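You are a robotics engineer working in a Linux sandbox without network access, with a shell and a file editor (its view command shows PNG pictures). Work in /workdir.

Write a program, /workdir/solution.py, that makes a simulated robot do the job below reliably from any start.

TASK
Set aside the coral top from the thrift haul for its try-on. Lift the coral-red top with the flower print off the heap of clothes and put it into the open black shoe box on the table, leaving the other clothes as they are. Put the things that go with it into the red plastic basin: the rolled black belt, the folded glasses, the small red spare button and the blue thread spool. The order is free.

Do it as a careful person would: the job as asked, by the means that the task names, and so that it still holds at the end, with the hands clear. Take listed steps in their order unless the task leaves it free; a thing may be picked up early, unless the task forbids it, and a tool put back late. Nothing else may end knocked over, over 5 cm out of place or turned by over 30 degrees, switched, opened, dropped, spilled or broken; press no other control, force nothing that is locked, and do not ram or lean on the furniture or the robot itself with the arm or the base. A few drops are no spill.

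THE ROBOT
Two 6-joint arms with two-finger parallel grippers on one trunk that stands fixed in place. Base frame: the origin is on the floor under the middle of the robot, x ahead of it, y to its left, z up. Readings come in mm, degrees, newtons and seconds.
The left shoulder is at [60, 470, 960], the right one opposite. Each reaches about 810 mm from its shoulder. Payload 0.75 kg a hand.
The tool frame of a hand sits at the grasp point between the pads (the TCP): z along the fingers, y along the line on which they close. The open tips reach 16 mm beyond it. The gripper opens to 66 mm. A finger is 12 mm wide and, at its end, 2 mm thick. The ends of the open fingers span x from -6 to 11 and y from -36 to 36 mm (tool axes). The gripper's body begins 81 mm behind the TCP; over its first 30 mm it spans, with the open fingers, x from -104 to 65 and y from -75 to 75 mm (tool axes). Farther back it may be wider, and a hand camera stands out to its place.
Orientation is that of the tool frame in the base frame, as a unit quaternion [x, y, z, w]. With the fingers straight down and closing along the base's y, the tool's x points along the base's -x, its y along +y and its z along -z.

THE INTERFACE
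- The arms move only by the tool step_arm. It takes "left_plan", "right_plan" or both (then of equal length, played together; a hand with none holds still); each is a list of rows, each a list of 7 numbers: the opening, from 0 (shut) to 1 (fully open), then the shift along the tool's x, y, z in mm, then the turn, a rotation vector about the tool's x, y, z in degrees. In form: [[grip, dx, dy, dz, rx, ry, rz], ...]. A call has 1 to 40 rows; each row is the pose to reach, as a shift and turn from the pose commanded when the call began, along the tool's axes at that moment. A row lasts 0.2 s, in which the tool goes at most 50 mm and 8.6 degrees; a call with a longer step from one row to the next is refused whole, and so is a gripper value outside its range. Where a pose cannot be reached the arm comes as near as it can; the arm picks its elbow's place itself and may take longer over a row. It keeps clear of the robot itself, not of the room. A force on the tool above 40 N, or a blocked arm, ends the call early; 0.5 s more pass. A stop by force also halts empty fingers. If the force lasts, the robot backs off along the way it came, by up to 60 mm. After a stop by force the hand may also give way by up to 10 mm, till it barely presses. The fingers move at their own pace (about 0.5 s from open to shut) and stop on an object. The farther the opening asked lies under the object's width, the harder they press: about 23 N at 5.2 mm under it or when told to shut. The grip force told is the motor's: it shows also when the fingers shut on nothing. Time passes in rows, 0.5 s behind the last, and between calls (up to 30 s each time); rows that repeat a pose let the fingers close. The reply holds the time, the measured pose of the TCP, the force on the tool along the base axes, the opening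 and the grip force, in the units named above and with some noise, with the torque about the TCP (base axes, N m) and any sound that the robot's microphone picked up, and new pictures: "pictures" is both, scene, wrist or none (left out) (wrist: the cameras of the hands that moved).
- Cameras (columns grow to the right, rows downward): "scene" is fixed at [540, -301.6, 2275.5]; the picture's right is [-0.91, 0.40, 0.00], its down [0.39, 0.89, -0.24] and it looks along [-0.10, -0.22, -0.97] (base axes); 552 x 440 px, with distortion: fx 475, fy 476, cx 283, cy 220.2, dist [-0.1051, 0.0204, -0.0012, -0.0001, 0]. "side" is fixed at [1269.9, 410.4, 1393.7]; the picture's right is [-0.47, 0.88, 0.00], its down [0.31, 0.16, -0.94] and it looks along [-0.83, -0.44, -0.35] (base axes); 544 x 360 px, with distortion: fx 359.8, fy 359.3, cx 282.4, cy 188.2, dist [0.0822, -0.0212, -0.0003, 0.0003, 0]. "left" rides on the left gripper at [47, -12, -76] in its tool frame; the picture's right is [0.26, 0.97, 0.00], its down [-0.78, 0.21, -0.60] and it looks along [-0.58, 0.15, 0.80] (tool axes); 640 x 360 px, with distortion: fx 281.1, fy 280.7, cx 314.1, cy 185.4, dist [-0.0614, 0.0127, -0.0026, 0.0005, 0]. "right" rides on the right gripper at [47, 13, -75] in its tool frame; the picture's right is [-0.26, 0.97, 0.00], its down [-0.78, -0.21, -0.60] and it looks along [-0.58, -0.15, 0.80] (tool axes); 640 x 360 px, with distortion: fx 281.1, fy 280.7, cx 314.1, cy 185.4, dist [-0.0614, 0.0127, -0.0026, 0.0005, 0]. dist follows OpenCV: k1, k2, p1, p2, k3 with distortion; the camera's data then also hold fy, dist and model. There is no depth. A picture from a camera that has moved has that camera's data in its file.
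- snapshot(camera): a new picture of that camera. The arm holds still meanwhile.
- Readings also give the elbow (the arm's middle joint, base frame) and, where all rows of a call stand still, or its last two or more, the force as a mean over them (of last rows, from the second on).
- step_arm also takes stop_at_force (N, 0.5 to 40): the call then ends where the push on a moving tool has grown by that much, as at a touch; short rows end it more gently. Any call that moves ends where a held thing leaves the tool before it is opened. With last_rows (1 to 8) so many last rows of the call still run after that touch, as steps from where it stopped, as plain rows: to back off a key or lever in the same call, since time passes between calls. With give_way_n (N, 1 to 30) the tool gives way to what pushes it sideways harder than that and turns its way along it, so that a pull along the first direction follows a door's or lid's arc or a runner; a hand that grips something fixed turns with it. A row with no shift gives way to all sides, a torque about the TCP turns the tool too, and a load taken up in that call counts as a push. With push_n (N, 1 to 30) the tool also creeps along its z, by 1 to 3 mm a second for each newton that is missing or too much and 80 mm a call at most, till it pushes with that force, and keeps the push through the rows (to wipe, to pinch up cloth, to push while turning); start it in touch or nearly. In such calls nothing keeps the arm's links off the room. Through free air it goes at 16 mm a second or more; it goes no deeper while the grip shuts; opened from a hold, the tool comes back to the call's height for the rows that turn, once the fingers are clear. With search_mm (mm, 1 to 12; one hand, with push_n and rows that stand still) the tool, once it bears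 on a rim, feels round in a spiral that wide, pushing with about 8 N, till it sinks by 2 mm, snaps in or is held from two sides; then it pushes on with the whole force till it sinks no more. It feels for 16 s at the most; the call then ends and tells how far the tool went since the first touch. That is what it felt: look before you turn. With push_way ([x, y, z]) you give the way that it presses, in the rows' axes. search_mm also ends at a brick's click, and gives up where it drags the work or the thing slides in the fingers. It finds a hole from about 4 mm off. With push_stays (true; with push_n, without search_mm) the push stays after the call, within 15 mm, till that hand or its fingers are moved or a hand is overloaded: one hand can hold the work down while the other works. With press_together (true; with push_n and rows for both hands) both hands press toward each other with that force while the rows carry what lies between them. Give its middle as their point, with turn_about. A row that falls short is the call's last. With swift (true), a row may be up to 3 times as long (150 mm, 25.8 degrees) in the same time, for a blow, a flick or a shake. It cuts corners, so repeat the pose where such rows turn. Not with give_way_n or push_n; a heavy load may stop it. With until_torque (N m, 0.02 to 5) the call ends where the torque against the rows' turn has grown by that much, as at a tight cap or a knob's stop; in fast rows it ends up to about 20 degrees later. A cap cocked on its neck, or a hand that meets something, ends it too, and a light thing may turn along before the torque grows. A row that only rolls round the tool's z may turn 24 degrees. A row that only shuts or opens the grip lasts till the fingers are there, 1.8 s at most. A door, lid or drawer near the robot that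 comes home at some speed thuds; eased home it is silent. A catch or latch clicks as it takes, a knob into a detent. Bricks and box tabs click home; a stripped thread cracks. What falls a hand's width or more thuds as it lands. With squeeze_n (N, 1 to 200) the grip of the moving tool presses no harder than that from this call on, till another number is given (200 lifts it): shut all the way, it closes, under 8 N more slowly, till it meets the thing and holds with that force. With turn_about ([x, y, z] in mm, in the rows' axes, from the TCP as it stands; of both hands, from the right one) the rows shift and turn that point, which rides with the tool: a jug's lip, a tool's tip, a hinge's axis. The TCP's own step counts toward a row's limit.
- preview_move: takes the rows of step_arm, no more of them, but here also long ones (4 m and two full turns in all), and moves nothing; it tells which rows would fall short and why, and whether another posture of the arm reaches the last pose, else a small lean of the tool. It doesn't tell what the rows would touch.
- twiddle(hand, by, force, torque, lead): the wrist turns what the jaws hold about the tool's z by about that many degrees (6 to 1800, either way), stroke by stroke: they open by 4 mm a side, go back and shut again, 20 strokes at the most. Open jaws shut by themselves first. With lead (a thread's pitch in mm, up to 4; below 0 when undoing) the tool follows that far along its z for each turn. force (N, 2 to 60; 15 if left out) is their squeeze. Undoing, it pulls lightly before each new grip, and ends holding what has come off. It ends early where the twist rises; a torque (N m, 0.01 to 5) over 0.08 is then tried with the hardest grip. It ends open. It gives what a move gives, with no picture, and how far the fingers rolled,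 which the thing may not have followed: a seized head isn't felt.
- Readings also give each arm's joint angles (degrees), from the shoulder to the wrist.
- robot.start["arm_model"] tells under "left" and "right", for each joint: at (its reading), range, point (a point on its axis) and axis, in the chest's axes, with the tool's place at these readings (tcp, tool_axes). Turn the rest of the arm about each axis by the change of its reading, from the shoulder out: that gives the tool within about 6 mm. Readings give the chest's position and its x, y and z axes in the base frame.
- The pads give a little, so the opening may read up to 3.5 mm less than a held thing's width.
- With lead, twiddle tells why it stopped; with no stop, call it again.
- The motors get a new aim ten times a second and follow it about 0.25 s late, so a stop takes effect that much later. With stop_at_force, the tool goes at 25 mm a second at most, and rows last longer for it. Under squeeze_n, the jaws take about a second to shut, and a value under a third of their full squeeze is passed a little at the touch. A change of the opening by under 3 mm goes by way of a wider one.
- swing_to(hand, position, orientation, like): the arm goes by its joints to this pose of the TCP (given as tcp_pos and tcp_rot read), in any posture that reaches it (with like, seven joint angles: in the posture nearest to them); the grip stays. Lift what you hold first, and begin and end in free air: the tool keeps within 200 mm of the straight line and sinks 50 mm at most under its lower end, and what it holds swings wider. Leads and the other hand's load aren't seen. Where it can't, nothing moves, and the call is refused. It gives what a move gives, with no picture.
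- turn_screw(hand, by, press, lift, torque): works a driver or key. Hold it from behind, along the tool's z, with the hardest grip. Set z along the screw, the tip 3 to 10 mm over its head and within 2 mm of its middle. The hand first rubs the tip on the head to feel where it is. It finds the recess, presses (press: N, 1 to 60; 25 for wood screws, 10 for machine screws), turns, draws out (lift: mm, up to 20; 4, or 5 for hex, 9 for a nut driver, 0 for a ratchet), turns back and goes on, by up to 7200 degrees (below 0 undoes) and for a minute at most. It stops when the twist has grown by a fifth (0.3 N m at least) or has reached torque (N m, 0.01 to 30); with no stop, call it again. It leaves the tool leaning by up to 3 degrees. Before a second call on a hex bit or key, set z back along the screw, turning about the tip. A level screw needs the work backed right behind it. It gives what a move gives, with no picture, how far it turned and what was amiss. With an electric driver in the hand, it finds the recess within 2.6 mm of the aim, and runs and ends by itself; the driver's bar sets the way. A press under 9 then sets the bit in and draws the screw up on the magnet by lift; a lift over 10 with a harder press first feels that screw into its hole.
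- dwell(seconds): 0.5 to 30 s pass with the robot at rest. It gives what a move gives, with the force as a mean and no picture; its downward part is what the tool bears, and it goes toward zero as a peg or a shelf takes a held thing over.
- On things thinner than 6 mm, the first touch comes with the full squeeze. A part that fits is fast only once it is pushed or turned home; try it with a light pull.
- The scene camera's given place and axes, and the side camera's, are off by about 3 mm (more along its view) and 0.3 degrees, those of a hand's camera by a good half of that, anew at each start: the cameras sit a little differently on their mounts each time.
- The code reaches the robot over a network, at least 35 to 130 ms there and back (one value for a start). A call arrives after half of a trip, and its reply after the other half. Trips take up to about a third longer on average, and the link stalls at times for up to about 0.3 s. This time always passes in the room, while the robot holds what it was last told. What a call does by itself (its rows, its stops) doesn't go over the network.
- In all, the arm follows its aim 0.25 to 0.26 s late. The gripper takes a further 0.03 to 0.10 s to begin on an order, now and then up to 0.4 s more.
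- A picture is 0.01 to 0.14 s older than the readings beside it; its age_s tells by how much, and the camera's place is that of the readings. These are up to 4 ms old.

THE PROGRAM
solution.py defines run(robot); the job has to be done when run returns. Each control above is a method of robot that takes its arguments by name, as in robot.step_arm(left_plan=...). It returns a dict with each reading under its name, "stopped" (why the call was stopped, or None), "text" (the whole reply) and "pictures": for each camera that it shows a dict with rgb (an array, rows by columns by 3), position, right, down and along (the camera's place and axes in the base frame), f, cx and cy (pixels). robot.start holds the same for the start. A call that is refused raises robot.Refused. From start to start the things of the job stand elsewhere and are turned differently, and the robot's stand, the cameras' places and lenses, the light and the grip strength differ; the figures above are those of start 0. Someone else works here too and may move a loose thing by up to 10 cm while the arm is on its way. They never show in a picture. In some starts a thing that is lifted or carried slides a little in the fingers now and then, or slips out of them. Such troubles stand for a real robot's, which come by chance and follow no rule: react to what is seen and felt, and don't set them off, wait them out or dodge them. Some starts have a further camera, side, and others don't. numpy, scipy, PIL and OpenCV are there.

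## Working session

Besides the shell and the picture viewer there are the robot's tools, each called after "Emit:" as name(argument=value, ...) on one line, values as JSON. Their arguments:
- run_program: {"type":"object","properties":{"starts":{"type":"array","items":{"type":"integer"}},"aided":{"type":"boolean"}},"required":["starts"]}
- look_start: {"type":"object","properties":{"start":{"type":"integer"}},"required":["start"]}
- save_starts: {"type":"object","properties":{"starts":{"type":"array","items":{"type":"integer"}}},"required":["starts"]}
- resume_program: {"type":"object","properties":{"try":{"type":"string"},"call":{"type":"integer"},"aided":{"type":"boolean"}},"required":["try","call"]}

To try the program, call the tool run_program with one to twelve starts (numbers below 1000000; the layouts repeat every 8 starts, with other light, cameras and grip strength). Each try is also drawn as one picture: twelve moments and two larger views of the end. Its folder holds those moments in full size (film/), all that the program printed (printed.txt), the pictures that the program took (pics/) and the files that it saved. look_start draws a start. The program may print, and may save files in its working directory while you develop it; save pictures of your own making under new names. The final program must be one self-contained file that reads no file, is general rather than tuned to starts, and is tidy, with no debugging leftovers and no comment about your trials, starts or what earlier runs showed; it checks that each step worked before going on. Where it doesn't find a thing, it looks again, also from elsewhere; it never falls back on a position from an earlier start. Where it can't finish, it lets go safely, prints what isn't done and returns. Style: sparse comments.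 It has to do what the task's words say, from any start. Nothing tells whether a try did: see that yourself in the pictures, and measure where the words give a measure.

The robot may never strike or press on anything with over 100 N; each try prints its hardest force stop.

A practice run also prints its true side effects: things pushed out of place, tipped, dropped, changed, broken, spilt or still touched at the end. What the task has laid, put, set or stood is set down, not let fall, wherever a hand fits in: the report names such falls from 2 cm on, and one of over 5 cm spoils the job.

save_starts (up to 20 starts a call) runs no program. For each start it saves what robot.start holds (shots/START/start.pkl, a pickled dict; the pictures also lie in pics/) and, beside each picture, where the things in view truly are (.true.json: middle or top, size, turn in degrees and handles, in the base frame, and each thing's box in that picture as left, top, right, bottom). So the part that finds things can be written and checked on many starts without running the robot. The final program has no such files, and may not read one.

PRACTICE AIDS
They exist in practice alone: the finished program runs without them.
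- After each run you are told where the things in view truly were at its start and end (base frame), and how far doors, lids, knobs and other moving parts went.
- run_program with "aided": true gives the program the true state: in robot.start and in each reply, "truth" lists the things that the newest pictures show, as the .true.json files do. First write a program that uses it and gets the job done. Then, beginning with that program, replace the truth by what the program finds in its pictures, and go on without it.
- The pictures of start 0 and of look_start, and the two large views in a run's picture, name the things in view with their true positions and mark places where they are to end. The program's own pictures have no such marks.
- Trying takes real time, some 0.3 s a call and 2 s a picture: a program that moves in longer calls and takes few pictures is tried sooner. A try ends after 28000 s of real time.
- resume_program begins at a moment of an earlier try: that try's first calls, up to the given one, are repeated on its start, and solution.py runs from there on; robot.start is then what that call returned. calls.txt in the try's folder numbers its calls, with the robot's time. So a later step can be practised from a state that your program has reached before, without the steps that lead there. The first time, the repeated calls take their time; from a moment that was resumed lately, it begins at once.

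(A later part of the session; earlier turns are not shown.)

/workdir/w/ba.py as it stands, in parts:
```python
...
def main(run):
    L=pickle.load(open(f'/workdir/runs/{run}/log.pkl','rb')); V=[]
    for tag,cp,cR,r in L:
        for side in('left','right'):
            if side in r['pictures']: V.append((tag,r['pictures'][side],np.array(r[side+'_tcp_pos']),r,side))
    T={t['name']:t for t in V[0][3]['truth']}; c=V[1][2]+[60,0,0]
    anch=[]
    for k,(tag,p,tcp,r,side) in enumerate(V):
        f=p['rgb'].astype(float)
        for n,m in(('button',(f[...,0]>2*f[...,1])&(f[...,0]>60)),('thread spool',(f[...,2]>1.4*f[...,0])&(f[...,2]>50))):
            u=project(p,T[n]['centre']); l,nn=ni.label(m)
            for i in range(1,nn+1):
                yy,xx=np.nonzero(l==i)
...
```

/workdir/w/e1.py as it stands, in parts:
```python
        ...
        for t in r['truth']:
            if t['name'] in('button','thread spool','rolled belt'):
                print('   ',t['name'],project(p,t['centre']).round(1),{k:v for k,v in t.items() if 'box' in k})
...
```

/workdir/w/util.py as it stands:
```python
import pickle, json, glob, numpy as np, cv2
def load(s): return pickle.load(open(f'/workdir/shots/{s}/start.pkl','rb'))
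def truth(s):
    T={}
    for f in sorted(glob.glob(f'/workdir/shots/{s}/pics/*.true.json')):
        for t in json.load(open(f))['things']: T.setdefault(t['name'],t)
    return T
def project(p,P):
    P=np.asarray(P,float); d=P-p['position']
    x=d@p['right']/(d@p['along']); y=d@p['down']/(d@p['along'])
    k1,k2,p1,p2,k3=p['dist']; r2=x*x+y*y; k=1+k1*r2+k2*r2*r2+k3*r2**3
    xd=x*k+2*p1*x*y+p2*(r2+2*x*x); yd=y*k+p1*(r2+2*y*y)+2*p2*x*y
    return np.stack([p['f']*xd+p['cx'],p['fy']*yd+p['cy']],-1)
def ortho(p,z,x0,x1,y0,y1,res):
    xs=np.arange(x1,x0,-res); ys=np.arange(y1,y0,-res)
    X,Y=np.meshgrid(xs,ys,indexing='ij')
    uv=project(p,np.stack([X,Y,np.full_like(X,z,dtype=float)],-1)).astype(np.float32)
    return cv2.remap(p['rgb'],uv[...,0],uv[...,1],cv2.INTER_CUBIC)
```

```bash
cd /workdir
python3 - <<'E'
import sys; sys.path.insert(0,'w')
from util import *
np.set_printoptions(suppress=True,linewidth=220)
rows=[]
for s in range(40):
    d=load(s); T=truth(s); p=d['pictures']['scene']; f=cv2.GaussianBlur(p['rgb'],(0,0),0.7)
    def at(P):
        u=np.round(project(p,P)).astype(int); return f[np.clip(u[1],0,439),np.clip(u[0],0,551)].astype(int)
    b=np.array(T['red plastic basin']['centre']); x=np.array(T['shoe box']['centre']); a=np.radians(T['shoe box']['yaw']); U=np.array([np.cos(a),np.sin(a),0]); V=np.array([-U[1],U[0],0])
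    if s%3==0: print(s,'side' in d['pictures'],'table',at([*(b-250*U+120*V)[:2],760]),'basin',at(b+[0,0,38]+40*U),at(b+[0,0,38]-40*U),'box',at(x+[0,0,60]+40*V),at(x+[0,0,60]-40*V),'button',at(T['button']['centre']),'belt',at(T['rolled belt']['centre']))
    xs,ys=np.meshgrid(np.arange(-520,700,4.),np.arange(-180,620,4.))
    uv=project(p,np.array([*x[:2],820])+xs[...,None]*U+ys[...,None]*V).astype(np.float32)
    im=cv2.remap(p['rgb'][:,:,::-1],uv[...,0],uv[...,1],cv2.INTER_LINEAR); cv2.putText(im,str(s),(3,15),0,0.5,(0,255,0)); rows.append(im)
cv2.imwrite('w/a.png',np.vstack([np.hstack(rows[i:i+6]) for i in range(16,40,6)]))
E
```

```text
0 True table [152 139 118] basin [51 17 12] [39 12  8] box [95 76 51] [80 62 41] button [98 47 37] belt [41 38 33]
3 True table [167 148 116] basin [77 21 13] [23  8  4] box [123  95  61] [103  77  47] button [128  57  42] belt [13  8  5]
6 True table [167 148 122] basin [68 29 25] [39 16 12] box [118  92  63] [46 30 14] button [116  48  37] belt [16 11  6]
9 True table [170 140 110] basin [76 27 20] [50 23 17] box [121  86  56] [72 45 23] button [123  48  36] belt [38 29 23]
12 True table [177 152 127] basin [84 32 28] [30  8  7] box [126  94  65] [70 46 25] button [133  76  63] belt [19 13  9]
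15 True table [183 164 138] basin [64 22 17] [63 26 21] box [124  95  63] [85 59 34] button [131  41  31] belt [39 33 26]
18 True table [175 160 137] basin [76 24 20] [37 13  9] box [136 108  75] [27 22 19] button [125  31  23] belt [42 38 34]
21 True table [169 149 124] basin [57 15 11] [39 10  6] box [101  74  47] [110  81  52] button [114  32  24] belt [70 62 54]
24 True table [127 100  78] basin [50 10  6] [23  5  3] box [79 55 33] [93 65 41] button [80 16 10] belt [25 18 14]
27 True table [210 191 164] basin [61 26 20] [59 26 20] box [109  82  51] [77 56 35] button [129  57  48] belt [50 45 39]
30 True table [177 152 127] basin [68 27 21] [50 24 18] box [113  82  52] [40 28 21] button [126  45  37] belt [40 32 28]
33 True table [229 181 146] basin [109  38  31] [57 25 19] box [172 119  79] [104  65  39] button [202 122 100] belt [20 11  4]
36 True table [185 164 134] basin [84 29 24] [42 16 13] box [131 100  67] [73 47 25] button [153  51  41] belt [26 16 11]
39 True table [166 161 135] basin [51 19 15] [50 12  7] box [94 77 50] [74 58 35] button [119  25  18] belt [39 37 32]
```

View /workdir/w/a.png

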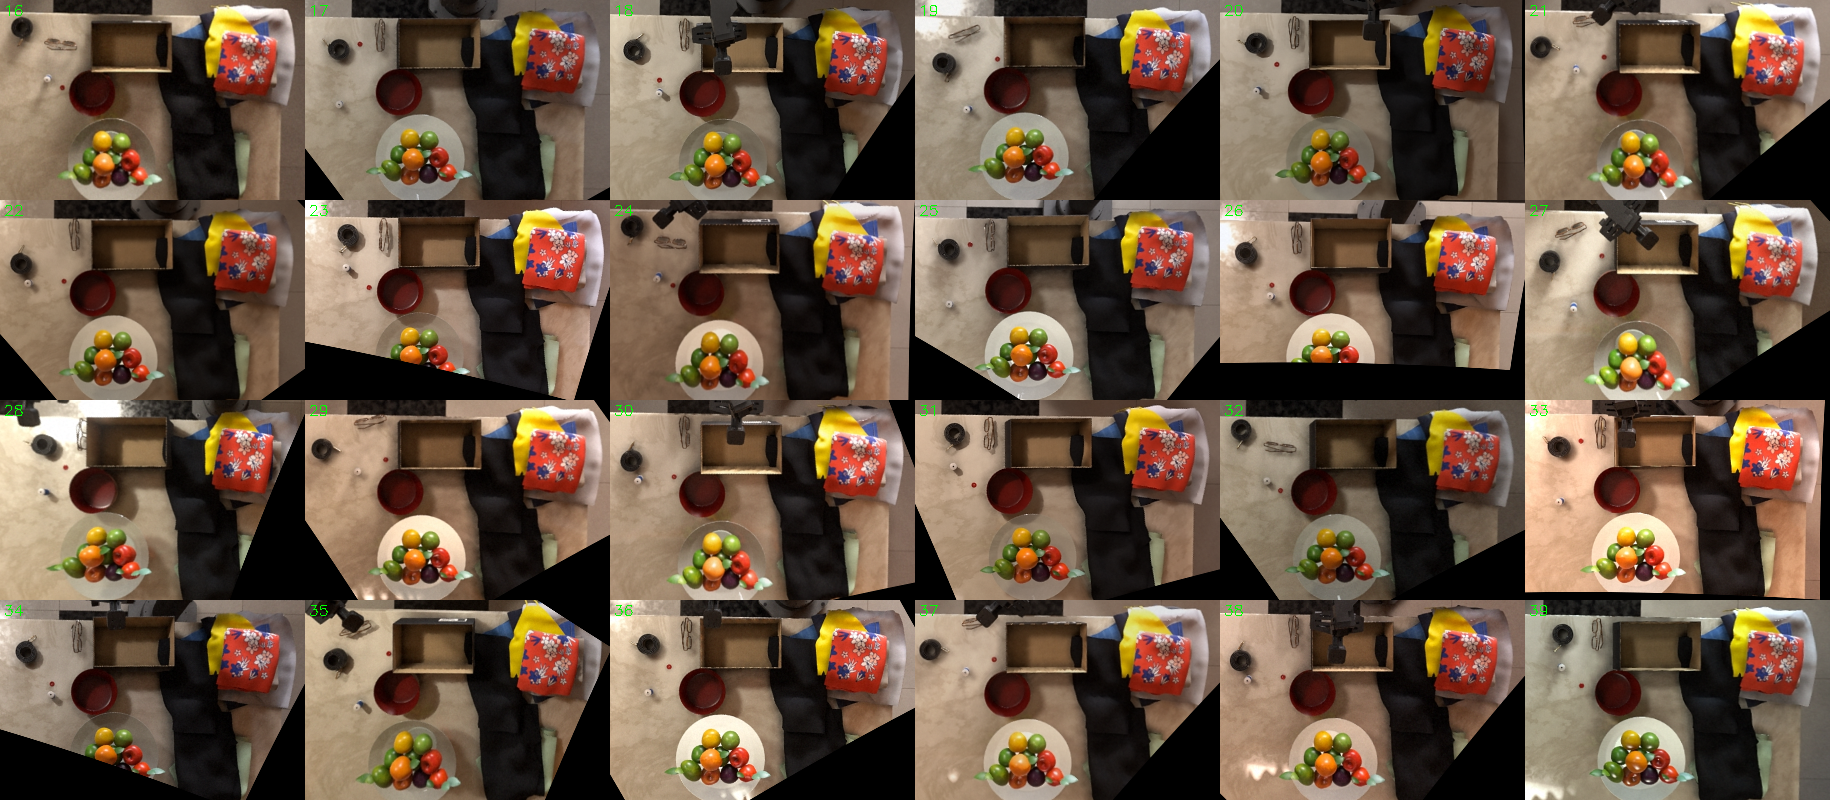

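```bash
cd /workdir && ls -la . w runs shots | head -120
```

```text
.:
total 36
drwxr-xr-x  7 agent agent 4096 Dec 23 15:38 .
drwxr-xr-x 22 root  root  4096 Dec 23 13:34 ..
drwxr-xr-x  2 agent agent 4096 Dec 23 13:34 pics
drwxr-xr-x 13 agent agent 4096 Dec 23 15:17 runs
drwxr-xr-x 42 agent agent 4096 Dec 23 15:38 shots
-rw-r--r--  1 agent agent 3647 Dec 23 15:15 solution.py
drwxr-xr-x  3 agent agent 4096 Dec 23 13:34 start0
drwxr-xr-x  2 agent agent 4096 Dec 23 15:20 w

runs:
total 52
drwxr-xr-x 13 agent agent 4096 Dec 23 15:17 .
drwxr-xr-x  7 agent agent 4096 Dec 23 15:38 ..
drwxr-xr-x  3 agent agent 4096 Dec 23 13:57 002_start2
drwxr-xr-x  4 agent agent 4096 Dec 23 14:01 003_start0
drwxr-xr-x  4 agent agent 4096 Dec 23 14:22 004_start1
drwxr-xr-x  4 agent agent 4096 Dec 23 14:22 004_start12
drwxr-xr-x  4 agent agent 4096 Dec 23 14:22 004_start7
drwxr-xr-x  4 agent agent 4096 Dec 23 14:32 005_start0
drwxr-xr-x  4 agent agent 4096 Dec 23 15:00 006_start0
drwxr-xr-x  4 agent agent 4096 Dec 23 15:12 007_start0
drwxr-xr-x  4 agent agent 4096 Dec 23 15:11 007_start16
drwxr-xr-x  4 agent agent 4096 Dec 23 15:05 007_start8
drwxr-xr-x  4 agent agent 4096 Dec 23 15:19 008_start0

shots:
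total 168
drwxr-xr-x 42 agent agent 4096 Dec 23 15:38 .
drwxr-xr-x  7 agent agent 4096 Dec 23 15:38 ..
drwxr-xr-x  3 agent agent 4096 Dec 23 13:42 0
drwxr-xr-x  3 agent agent 4096 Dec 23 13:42 1
drwxr-xr-x  3 agent agent 4096 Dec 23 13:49 10
drwxr-xr-x  3 agent agent 4096 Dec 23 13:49 11
drwxr-xr-x  3 agent agent 4096 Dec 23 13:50 12
drwxr-xr-x  3 agent agent 4096 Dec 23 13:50 13
drwxr-xr-x  3 agent agent 4096 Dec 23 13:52 14
drwxr-xr-x  3 agent agent 4096 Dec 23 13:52 15
drwxr-xr-x  3 agent agent 4096 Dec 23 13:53 16
drwxr-xr-x  3 agent agent 4096 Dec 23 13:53 17
drwxr-xr-x  3 agent agent 4096 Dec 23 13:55 18
drwxr-xr-x  3 agent agent 4096 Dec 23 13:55 19
drwxr-xr-x  3 agent agent 4096 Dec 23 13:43 2
drwxr-xr-x  3 agent agent 4096 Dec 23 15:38 20
drwxr-xr-x  3 agent agent 4096 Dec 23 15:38 21
drwxr-xr-x  3 agent agent 4096 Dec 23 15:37 22
drwxr-xr-x  3 agent agent 4096 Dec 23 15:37 23
drwxr-xr-x  3 agent agent 4096 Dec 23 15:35 24
drwxr-xr-x  3 agent agent 4096 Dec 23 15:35 25
drwxr-xr-x  3 agent agent 4096 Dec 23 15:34 26
drwxr-xr-x  3 agent agent 4096 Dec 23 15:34 27
drwxr-xr-x  3 agent agent 4096 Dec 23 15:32 28
drwxr-xr-x  3 agent agent 4096 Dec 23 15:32 29
drwxr-xr-x  3 agent agent 4096 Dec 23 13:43 3
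drwxr-xr-x  3 agent agent 4096 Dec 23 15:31 30
drwxr-xr-x  3 agent agent 4096 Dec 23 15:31 31
drwxr-xr-x  3 agent agent 4096 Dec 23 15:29 32
drwxr-xr-x  3 agent agent 4096 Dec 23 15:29 33
drwxr-xr-x  3 agent agent 4096 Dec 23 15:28 34
drwxr-xr-x  3 agent agent 4096 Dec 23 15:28 35
drwxr-xr-x  3 agent agent 4096 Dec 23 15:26 36
drwxr-xr-x  3 agent agent 4096 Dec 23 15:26 37
drwxr-xr-x  3 agent agent 4096 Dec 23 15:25 38
drwxr-xr-x  3 agent agent 4096 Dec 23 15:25 39
drwxr-xr-x  3 agent agent 4096 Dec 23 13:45 4
drwxr-xr-x  3 agent agent 4096 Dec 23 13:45 5
drwxr-xr-x  3 agent agent 4096 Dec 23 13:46 6
drwxr-xr-x  3 agent agent 4096 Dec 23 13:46 7
drwxr-xr-x  3 agent agent 4096 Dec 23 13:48 8
drwxr-xr-x  3 agent agent 4096 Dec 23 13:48 9

w:
total 14332
drwxr-xr-x 2 agent agent    4096 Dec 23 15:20 .
drwxr-xr-x 7 agent agent    4096 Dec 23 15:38 ..
-rw-r--r-- 1 agent agent 2310586 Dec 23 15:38 a.png
-rw-r--r-- 1 agent agent 2621600 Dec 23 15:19 b.png
-rw-r--r-- 1 agent agent    5046 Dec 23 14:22 ba.py
-rw-r--r-- 1 agent agent    2433 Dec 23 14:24 base0.py
-rw-r--r-- 1 agent agent     878 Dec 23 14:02 e1.py
-rw-r--r-- 1 agent agent    1565 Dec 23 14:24 e2.py
-rw-r--r-- 1 agent agent    1067 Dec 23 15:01 e3.py
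-rw-r--r-- 1 agent agent     732 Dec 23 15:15 e4.py
-rw-r--r-- 1 agent agent    2030 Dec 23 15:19 e5.py
-rw-r--r-- 1 agent agent    2529 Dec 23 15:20 e6.py
-rw-r--r-- 1 agent agent 2847543 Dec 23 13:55 m0.png
-rw-r--r-- 1 agent agent 2936402 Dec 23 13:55 m1.png
-rw-r--r-- 1 agent agent     620 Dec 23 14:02 mont.py
-rw-r--r-- 1 agent agent 1097431 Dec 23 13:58 o3.png
-rw-r--r-- 1 agent agent 2795604 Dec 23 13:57 side.png
-rw-r--r-- 1 agent agent     907 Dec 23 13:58 util.py
```

```bash
cd /workdir && cat w/util.py w/base0.py w/ba.py w/e2.py w/mont.py
```

```text
import pickle, json, glob, numpy as np, cv2
def load(s): return pickle.load(open(f'/workdir/shots/{s}/start.pkl','rb'))
def truth(s):
    T={}
    for f in sorted(glob.glob(f'/workdir/shots/{s}/pics/*.true.json')):
        for t in json.load(open(f))['things']: T.setdefault(t['name'],t)
    return T
def project(p,P):
    P=np.asarray(P,float); d=P-p['position']
    x=d@p['right']/(d@p['along']); y=d@p['down']/(d@p['along'])
    k1,k2,p1,p2,k3=p['dist']; r2=x*x+y*y; k=1+k1*r2+k2*r2*r2+k3*r2**3
    xd=x*k+2*p1*x*y+p2*(r2+2*x*x); yd=y*k+p1*(r2+2*y*y)+2*p2*x*y
    return np.stack([p['f']*xd+p['cx'],p['fy']*yd+p['cy']],-1)
def ortho(p,z,x0,x1,y0,y1,res):
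    xs=np.arange(x1,x0,-res); ys=np.arange(y1,y0,-res)
    X,Y=np.meshgrid(xs,ys,indexing='ij')
    uv=project(p,np.stack([X,Y,np.full_like(X,z,dtype=float)],-1)).astype(np.float32)
    return cv2.remap(p['rgb'],uv[...,0],uv[...,1],cv2.INTER_CUBIC)
import numpy as np, cv2, pickle, time
from scipy.spatial.transform import Rotation as Rot

def down(yaw, lean=0.0, toward=None):
    R = Rot.from_euler('z', yaw, degrees=True).as_matrix() @ np.diag([-1., 1., -1.])
    if lean:
        a = np.radians(yaw if toward is None else toward)
        R = Rot.from_rotvec(np.radians(lean) * np.array([np.sin(a), -np.cos(a), 0])).as_matrix() @ R
    return R

LOG = []
OUT = open('out.txt','w')
class Arm:
    def __init__(s, robot, side):
        s.robot, s.side = robot, side
        s.r = robot.start
        s.cp, s.cR = s.pose()
        s.grip = 1.0
    def pose(s):
        return np.array(s.r[s.side + '_tcp_pos']), Rot.from_quat(s.r[s.side + '_tcp_rot']).as_matrix()
    def rows(s, p, R, grip, v=40, w=8):
        d = s.cR.T @ (np.array(p) - s.cp); rv = Rot.from_matrix(s.cR.T @ R).as_rotvec(degrees=True)
        n = int(max(1, np.ceil(np.linalg.norm(d) / v), np.ceil(np.linalg.norm(rv) / w)))
        return [[grip, *(d * k / n), *(rv * k / n)] for k in range(1, n + 1)]
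    def go(s, p, R=None, grip=None, v=40, w=8, hold=0, tag='', **kw):
        R = s.cR if R is None else R
        s.grip = s.grip if grip is None else grip
        rows = s.rows(p, R, s.grip, v, w); rows += [rows[-1]] * hold
        t0 = time.time()
        s.r = s.robot.step_arm(**{s.side + '_plan': [[float(x) for x in r] for r in rows]}, **kw)
        s.cp, s.cR = np.array(p, float), R
        s.show(tag, t0)
        return s.r
    def swing(s, p, R, tag='swing'):
        t0 = time.time()
        s.r = s.robot.swing_to(hand=s.side, position=[float(x) for x in p], orientation=[float(x) for x in Rot.from_matrix(R).as_quat()])
        s.cp, s.cR = np.array(p, float), R
        s.show(tag, t0)
    def show(s, tag, t0):
        mp, mR = s.pose(); r = s.r
        print(file=OUT, flush=True, end=chr(10), *[f"{tag} t={r['t']} real={time.time()-t0:.1f} cmd={s.cp.round(1)} err={(mp-s.cp).round(1)} rerr={Rot.from_matrix(mR@s.cR.T).as_rotvec(degrees=True).round(1)} F={r[s.side+'_wrist_force']} gap={r[s.side+'_finger_gap']} gf={r[s.side+'_grasp_force']} q={r[s.side+'_joint angles']} stop={r['stopped']}"])
        LOG.append((tag, s.cp.copy(), s.cR.copy(), dict(r)))
def save():
    pickle.dump(LOG, open('log.pkl', 'wb'))

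def top(r):
    for t in r.get('truth', []):
        if t['name'].startswith('coral'): print('   TOP', t['centre'], t['corners'], t['top_z'], t['lies_open'], file=OUT, flush=True)
import sys; sys.path.insert(0,'/workdir/w')
from util import *
from scipy.spatial.transform import Rotation as Rot
from scipy.optimize import least_squares
from scipy import ndimage as ni
from scipy.sparse import lil_matrix
def norm(p,uv):
    K=np.array([[p['f'],0,p['cx']],[0,p['fy'],p['cy']],[0,0,1]])
    n=cv2.undistortPointsIter(np.asarray(uv,float).reshape(-1,1,2),K,np.array(p['dist']),None,None,(3,30,1e-9)).reshape(-1,2)
    return np.c_[n,np.ones(len(n))]
def fixed(p,tcp,x):
    R=Rot.from_rotvec(x[:3],degrees=True).as_matrix(); q=dict(p)
    q['position']=tcp+R@(p['position']-tcp)+x[3:6]
    for k in('right','down','along'): q[k]=R@p[k]
    return q
def hit(p,n,z):
    d=n@np.array([p['right'],p['down'],p['along']]); return p['position']+d*((z-p['position'][2])/d[:,2])[:,None]
def pix(p,P,n):
    d=(P-p['position'])@np.array([p['right'],p['down'],p['along']]).T
    return (281*(d[:,:2]/d[:,2:]-n[:,:2])).ravel()
def tex(p):
    rgb=p['rgb'].astype(np.float32); g=cv2.GaussianBlur(rgb.mean(2),(0,0),1)
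    med=np.median(rgb[100:350,280:380].reshape(-1,3),0)
    c=cv2.GaussianBlur(rgb,(0,0),1); ch=c/(c.sum(2,keepdims=True)+1)
    ok=(np.abs(ch-med/med.sum()).sum(2)<0.08)&(g>0.6*med.mean())&(g<1.3*med.mean())
    ok=cv2.erode(ok.astype(np.uint8),np.ones((9,9)),borderValue=0)
    return np.log(g+5),ok
def rect(p,t,ok,c,res=1.5,N=400):
    xs=c[0]+(np.arange(N)-N/2)*res; ys=c[1]+(np.arange(N)-N/2)*res
    X,Y=np.meshgrid(xs,ys); P=np.stack([X,Y,np.full_like(X,760)],-1)
    d=P-p['position']; fr=(d@p['along'])/np.linalg.norm(d,axis=2)>0.55
    uv=project(p,P).astype(np.float32)
    g=cv2.remap(t,uv[...,0],uv[...,1],cv2.INTER_LINEAR); m=(cv2.remap(ok,uv[...,0],uv[...,1],cv2.INTER_NEAREST)*fr*(np.linalg.norm(d,axis=2)<520)).astype(np.float32)
    lo=cv2.GaussianBlur(g*m,(0,0),5)/(cv2.GaussianBlur(m,(0,0),5)+1e-4)
    return cv2.GaussianBlur((g-lo)*m,(0,0),0.8),m,P
def match(A,B,S,h=16):
    a,ma,P=A; b,mb,_=B; out=[]; N=len(a)
    for i in range(h+S,N-h-S,20):
        for j in range(h+S,N-h-S,20):
            if ma[i-h:i+h,j-h:j+h].mean()<0.9 or mb[i-h:i+h,j-h:j+h].mean()<0.7: continue
            r=cv2.matchTemplate(b[i-h-S:i+h+S,j-h-S:j+h+S],a[i-h:i+h,j-h:j+h],cv2.TM_CCOEFF_NORMED)
            _,v,_,(x,y)=cv2.minMaxLoc(r)
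            if v<0.6 or min(x,y)==0 or max(x,y)==2*S: continue
            dx=0.5*(r[y,x-1]-r[y,x+1])/(r[y,x-1]-2*v+r[y,x+1]); dy=0.5*(r[y-1,x]-r[y+1,x])/(r[y-1,x]-2*v+r[y+1,x])
            out.append((P[i,j],P[i,j]+1.5*np.array([x-S+dx,y-S+dy,0])))
    return np.array(out)
def main(run):
    L=pickle.load(open(f'/workdir/runs/{run}/log.pkl','rb')); V=[]
    for tag,cp,cR,r in L:
        for side in('left','right'):
            if side in r['pictures']: V.append((tag,r['pictures'][side],np.array(r[side+'_tcp_pos']),r,side))
    T={t['name']:t for t in V[0][3]['truth']}; c=V[1][2]+[60,0,0]
    anch=[]
    for k,(tag,p,tcp,r,side) in enumerate(V):
        f=p['rgb'].astype(float)
        for n,m in(('button',(f[...,0]>2*f[...,1])&(f[...,0]>60)),('thread spool',(f[...,2]>1.4*f[...,0])&(f[...,2]>50))):
            u=project(p,T[n]['centre']); l,nn=ni.label(m)
            for i in range(1,nn+1):
                yy,xx=np.nonzero(l==i)
                if n=='button' and 60<len(yy)<1500 and np.hypot(xx.mean()-u[0],yy.mean()-u[1])<35 and yy.min()>2: anch.append((k,norm(p,[xx.mean(),yy.mean()]),np.array(T[n]['centre'])+[0,0,1]))
                if n!='button' and 100<len(yy)<3000 and np.hypot(xx.mean()-u[0],yy.mean()-u[1])<35 and 0.45<len(yy)/(28*28*(281/np.linalg.norm(p['position']-T[n]['centre']))**2) and yy.max()<355: 
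                    C=np.array(T[n]['centre']); d=p['position']-C; d[2]=0; anch.append((k,norm(p,[xx.mean(),yy.mean()]),C+d/np.linalg.norm(d)*9.5))
    X=np.zeros((len(V),6)); TX=[tex(v[1]) for v in V]
    for S in(16,8,4):
        F=[fixed(v[1],v[2],x) for v,x in zip(V,X)]; Rr=[rect(f,*t,c) for f,t in zip(F,TX)]; M=[]
        for i in range(len(V)):
            for j in range(i):
                m=match(Rr[i],Rr[j],S)
                if len(m)>3: M.append((i,j,norm(F[i],project(F[i],m[:,0])),norm(F[j],project(F[j],m[:,1]))))
        def res(x):
            x=x.reshape(-1,6); F=[fixed(v[1],v[2],xx) for v,xx in zip(V,x)]
            o=[np.r_[pix(F[j],hit(F[i],a,760),b),pix(F[i],hit(F[j],b,760),a)]*0.7 for i,j,a,b in M]
            o+=[pix(F[k],P[None],n)*(2 if P[2]<770 else 0.7) for k,n,P in anch]
            o.append(((x-x.mean(0))*[.3,.3,.3,.15,.15,.15]).ravel()); o.append(x.mean(0)[3:]*0.1)
            return np.concatenate(o)
        s=least_squares(res,X.ravel(),loss='soft_l1',f_scale=0.5,max_nfev=25); X=s.x.reshape(-1,6)
    print(run,len(M),len(s.fun),np.median(np.abs(s.fun)),len(anch))
    for v,x in zip(V,X):
        R=Rot.from_quat(v[3][v[4]+'_tcp_rot']).as_matrix()
        print(f'{v[0]:18s} rot {x[:3].round(1)} tool {(R.T@x[:3]).round(1)} pos {x[3:].round(1)}')
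    pickle.dump(X,open(f'/workdir/runs/{run}/X.pkl','wb'))
if __name__=='__main__':
    np.set_printoptions(suppress=True)
    for r in sys.argv[1:]: main(r)
import sys; sys.path.insert(0,'/workdir/w')
from util import *
from scipy.spatial.transform import Rotation as Rot
np.set_printoptions(suppress=True,linewidth=200)
def fk(m,q):
    R=np.eye(3); t=np.zeros(3); ax=[]; pt=[]
    for i in range(7):
        a=np.array(m['axis'][i]); p=np.array(m['point'][i])
        if i==2: continue
        a=a/np.linalg.norm(a); ax.append(R@a); pt.append(R@p+t)
        Q=Rot.from_rotvec(a*(q[i]-m['at'][i]),degrees=True).as_matrix()
        t=R@(p-Q@p)+t; R=R@Q
    return R@m['tcp']+t+[0,0,960],R@np.array(m['tool_axes']).T,np.array(ax),np.array(pt)+[0,0,960]
for run,s in(('004_start1',1),('004_start7',7),('004_start12',12)):
    L=pickle.load(open(f'runs/{run}/log.pkl','rb')); X=pickle.load(open(f'runs/{run}/X.pkl','rb'))
    side=list(L[0][3]['pictures'])[0]; m=load(s)['arm_model'][side]; A=[];B=[];e=[]
    for (tag,cp,cR,r),x in zip(L,X):
        p,R,ax,pt=fk(m,r[side+'_joint angles']); e.append(np.abs(p-r[side+'_tcp_pos']).max())
        A.append(ax.T); B.append(np.radians(np.cross(ax,p-pt)).T)
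    A=np.array(A);B=np.array(B)
    dq=np.linalg.lstsq(A.reshape(-1,6),X[:,:3].ravel(),rcond=1e-3)[0]
    print(run,'fk err',max(e),'rot only dq',dq.round(2),'rms',(A@dq-X[:,:3]).std(0).round(2))
    dq=np.linalg.lstsq(np.r_[A.reshape(-1,6)*4,B.reshape(-1,6)],np.r_[X[:,:3].ravel()*4,X[:,3:].ravel()],rcond=None)[0]
    print('   both dq',dq.round(2),'rms',np.sqrt(((A@dq-X[:,:3])**2).mean(0)).round(2),np.sqrt(((B@dq-X[:,3:])**2).mean(0)).round(2), 'pos std',X[:,3:].std(0).round(2))
    print((B@dq-X[:,3:]).round(1).T)
import sys, cv2, numpy as np, os
out, cols, scale = sys.argv[1], int(sys.argv[2]), float(sys.argv[3])
ims=[]
for f in sys.argv[4:]:
    im=cv2.imread(f); im=cv2.resize(im,None,fx=scale,fy=scale,interpolation=cv2.INTER_AREA if scale<1 else cv2.INTER_CUBIC)
    cv2.putText(im,os.path.basename(f)[:-4],(4,14),0,0.5,(0,255,0),1); ims.append(im)
H=max(i.shape[0] for i in ims); W=max(i.shape[1] for i in ims)
ims=[cv2.copyMakeBorder(i,0,H-i.shape[0],0,W-i.shape[1],0) for i in ims]
while len(ims)%cols: ims.append(np.zeros_like(ims[0]))
cv2.imwrite(out,np.vstack([np.hstack(ims[i:i+cols]) for i in range(0,len(ims),cols)]))
```

```bash
cd /workdir && for s in 0 1 2 3 4 5 6 7; do cp shots/$s/pics/*scene.png /tmp/s$s.png; done; python3 w/mont.py w/a.png 4 0.9 /tmp/s[0-7].png; cat solution.py; python3 -c "
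import sys; sys.path.insert(0,'w')
from util import *
T=truth(0)
for k,v in T.items(): print(k, {a:b for a,b in v.items() if a!='name'})
print(load(0)['arm_model']['left'])
"
```

```text
import numpy as np, cv2, pickle, time
from scipy.spatial.transform import Rotation as Rot

def down(yaw, lean=0.0, toward=None):
    R = Rot.from_euler('z', yaw, degrees=True).as_matrix() @ np.diag([-1., 1., -1.])
    if lean:
        a = np.radians(yaw if toward is None else toward)
        R = Rot.from_rotvec(np.radians(lean) * np.array([np.sin(a), -np.cos(a), 0])).as_matrix() @ R
    return R

LOG = []
OUT = open('out.txt','w')
class Arm:
    def __init__(s, robot, side):
        s.robot, s.side = robot, side
        s.r = robot.start
        s.cp, s.cR = s.pose()
        s.grip = 1.0
    def pose(s):
        return np.array(s.r[s.side + '_tcp_pos']), Rot.from_quat(s.r[s.side + '_tcp_rot']).as_matrix()
    def rows(s, p, R, grip, v=40, w=8):
        d = s.cR.T @ (np.array(p) - s.cp); rv = Rot.from_matrix(s.cR.T @ R).as_rotvec(degrees=True)
        n = int(max(1, np.ceil(np.linalg.norm(d) / v), np.ceil(np.linalg.norm(rv) / w)))
        return [[grip, *(d * k / n), *(rv * k / n)] for k in range(1, n + 1)]
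    def go(s, p, R=None, grip=None, v=40, w=8, hold=0, tag='', **kw):
        R = s.cR if R is None else R
        s.grip = s.grip if grip is None else grip
        rows = s.rows(p, R, s.grip, v, w); rows += [rows[-1]] * hold
        t0 = time.time()
        s.r = s.robot.step_arm(**{s.side + '_plan': [[float(x) for x in r] for r in rows]}, **kw)
        s.cp, s.cR = np.array(p, float), R
        s.show(tag, t0)
        return s.r
    def swing(s, p, R, tag='swing'):
        t0 = time.time()
        s.r = s.robot.swing_to(hand=s.side, position=[float(x) for x in p], orientation=[float(x) for x in Rot.from_matrix(R).as_quat()])
        s.cp, s.cR = np.array(p, float), R
        s.show(tag, t0)
    def show(s, tag, t0):
        mp, mR = s.pose(); r = s.r
        print(file=OUT, flush=True, end=chr(10), *[f"{tag} t={r['t']} real={time.time()-t0:.1f} cmd={s.cp.round(1)} err={(mp-s.cp).round(1)} rerr={Rot.from_matrix(mR@s.cR.T).as_rotvec(degrees=True).round(1)} F={r[s.side+'_wrist_force']} gap={r[s.side+'_finger_gap']} gf={r[s.side+'_grasp_force']} q={r[s.side+'_joint angles']} stop={r['stopped']}"])
        LOG.append((tag, s.cp.copy(), s.cR.copy(), dict(r)))
def save():
    pickle.dump(LOG, open('log.pkl', 'wb'))

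def top(r):
    for t in r.get('truth', []):
        if t['name'].startswith('coral'): print('   TOP', t['centre'], t['corners'], t['top_z'], t['lies_open'], file=OUT, flush=True)
def rl(R, d): return R @ Rot.from_euler('z', d, degrees=True).as_matrix()
def run(robot):
    T = {t['name']: t for t in robot.start['truth']}
    a = Arm(robot, 'right')
    a.go([450,-470,1000], down(0), hold=1, pictures='wrist', tag='a')
    a.go([520,-480,980], down(0), hold=1, pictures='wrist', tag='b')
    for n, views in (('folded glasses', [(0,60,900),(0,90,870),(0,20,880),(50,50,890),(100,60,890),(150,70,900),(60,60,950),(-40,50,890),(-80,70,900)]), ('rolled belt', [(0,50,900),(60,40,880),(-60,40,880),(0,40,850)])):
        c = np.array(T[n]['centre'])
        for yaw, back, z in views:
            u = np.array([np.cos(np.radians(yaw)), np.sin(np.radians(yaw)), 0])
            a.go([*(c - back*u)[:2], z], down(yaw), hold=1, pictures='wrist', tag=f'{n[-4:]}{yaw},{z}')
    a.go([560,-560,930], down(-20), hold=1, pictures='wrist', tag='c')
    a.go([520,-700,950], down(-25), hold=1, pictures='wrist', tag='basin1')
    a.go([560,-735,930], down(-25,5), hold=1, pictures='wrist', tag='basin2')
    a.go([560,-640,930], down(-60,0), hold=1, pictures='wrist', tag='basin3')
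    for g in (0.5, 0.02):
        a.go([560,-480,930], down(0,0), grip=g, hold=1, pictures='wrist', tag=f'g{g}')
    save()
rolled belt {'centre': [618.0, -369.0, 779.0], 'size': [124.0, 86.0, 38.0], 'yaw': -38.0, 'tilt': 1, 'foot_top_z': [759.0, 798.0]}
red plastic basin {'centre': [573.0, -743.0, 798.0], 'size': [184.0, 179.0, 76.0], 'yaw': -135.0, 'tilt': 0, 'foot_top_z': [760.0, 836.0]}
folded glasses {'centre': [542.0, -523.0, 781.0], 'size': [138.0, 50.0, 41.0], 'yaw': -128.0, 'tilt': 0, 'foot_top_z': [760.0, 801.0]}
button {'centre': [659.0, -653.0, 762.0], 'size': [22.0, 21.0, 4.0], 'yaw': 99.0, 'tilt': 0, 'foot_top_z': [760.0, 764.0]}
thread spool {'centre': [674.0, -583.0, 781.0], 'size': [28.0, 28.0, 43.0], 'yaw': -72.0, 'tilt': 0, 'foot_top_z': [760.0, 803.0]}
coral print fleece top {'centre': [44.0, -1079.0, 850.0], 'corners': [[83.0, -1222.0, 838.0], [213.0, -1072.0, 830.0], [26.0, -926.0, 840.0], [-92.0, -1085.0, 851.0]], 'top_z': 880.0, 'own_corners': [[209.0, -1053.0, 842.0], [213.0, -1072.0, 830.0], [159.0, -1101.0, 851.0], [155.0, -1085.0, 853.0]], 'lies_open': 0.33, 'neck': [48.0, -1196.0, 816.0]}
shoe box {'centre': [334.0, -714.0, 820.0], 'size': [311.0, 191.0, 116.0], 'yaw': -136.0, 'tilt': 1, 'foot_top_z': [760.0, 880.0]}
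{'at': [-0.05, -3.48, 0.0, 86.22, -0.06, 97.91, -0.12], 'range': [[-175.0, 175.0], [-104.0, 70.0], [0.0, 0.0], [2.0, 178.0], [-175.0, 175.0], [-105.0, 126.0], [-175.0, 175.0]], 'point': [[60.0, 470.0, -48.1], [60.0, 470.0, 0.0], [60.0, 470.0, 0.0], [101.2, 470.0, 303.1], [299.6, 470.2, 328.3], [398.8, 470.3, 341.0], [397.7, 470.4, 236.2]], 'axis': [[0.0, 0.0, -1.0], [-0.0009, 1.0, 0.0], [0.0, 0.0, 0.0], [-0.0009, 1.0, 0.0], [-0.992, -0.0009, -0.1264], [-0.001, 1.0, 0.001], [0.0113, -0.001, 0.9999]], 'slides': [False, False, False, False, False, False, False], 'tcp': [396.6, 470.5, 141.2], 'tool_axes': [[-0.9999, 0.0002, 0.0105], [0.0002, 1.0, 0.001], [-0.0105, 0.001, -0.9999]]}
```

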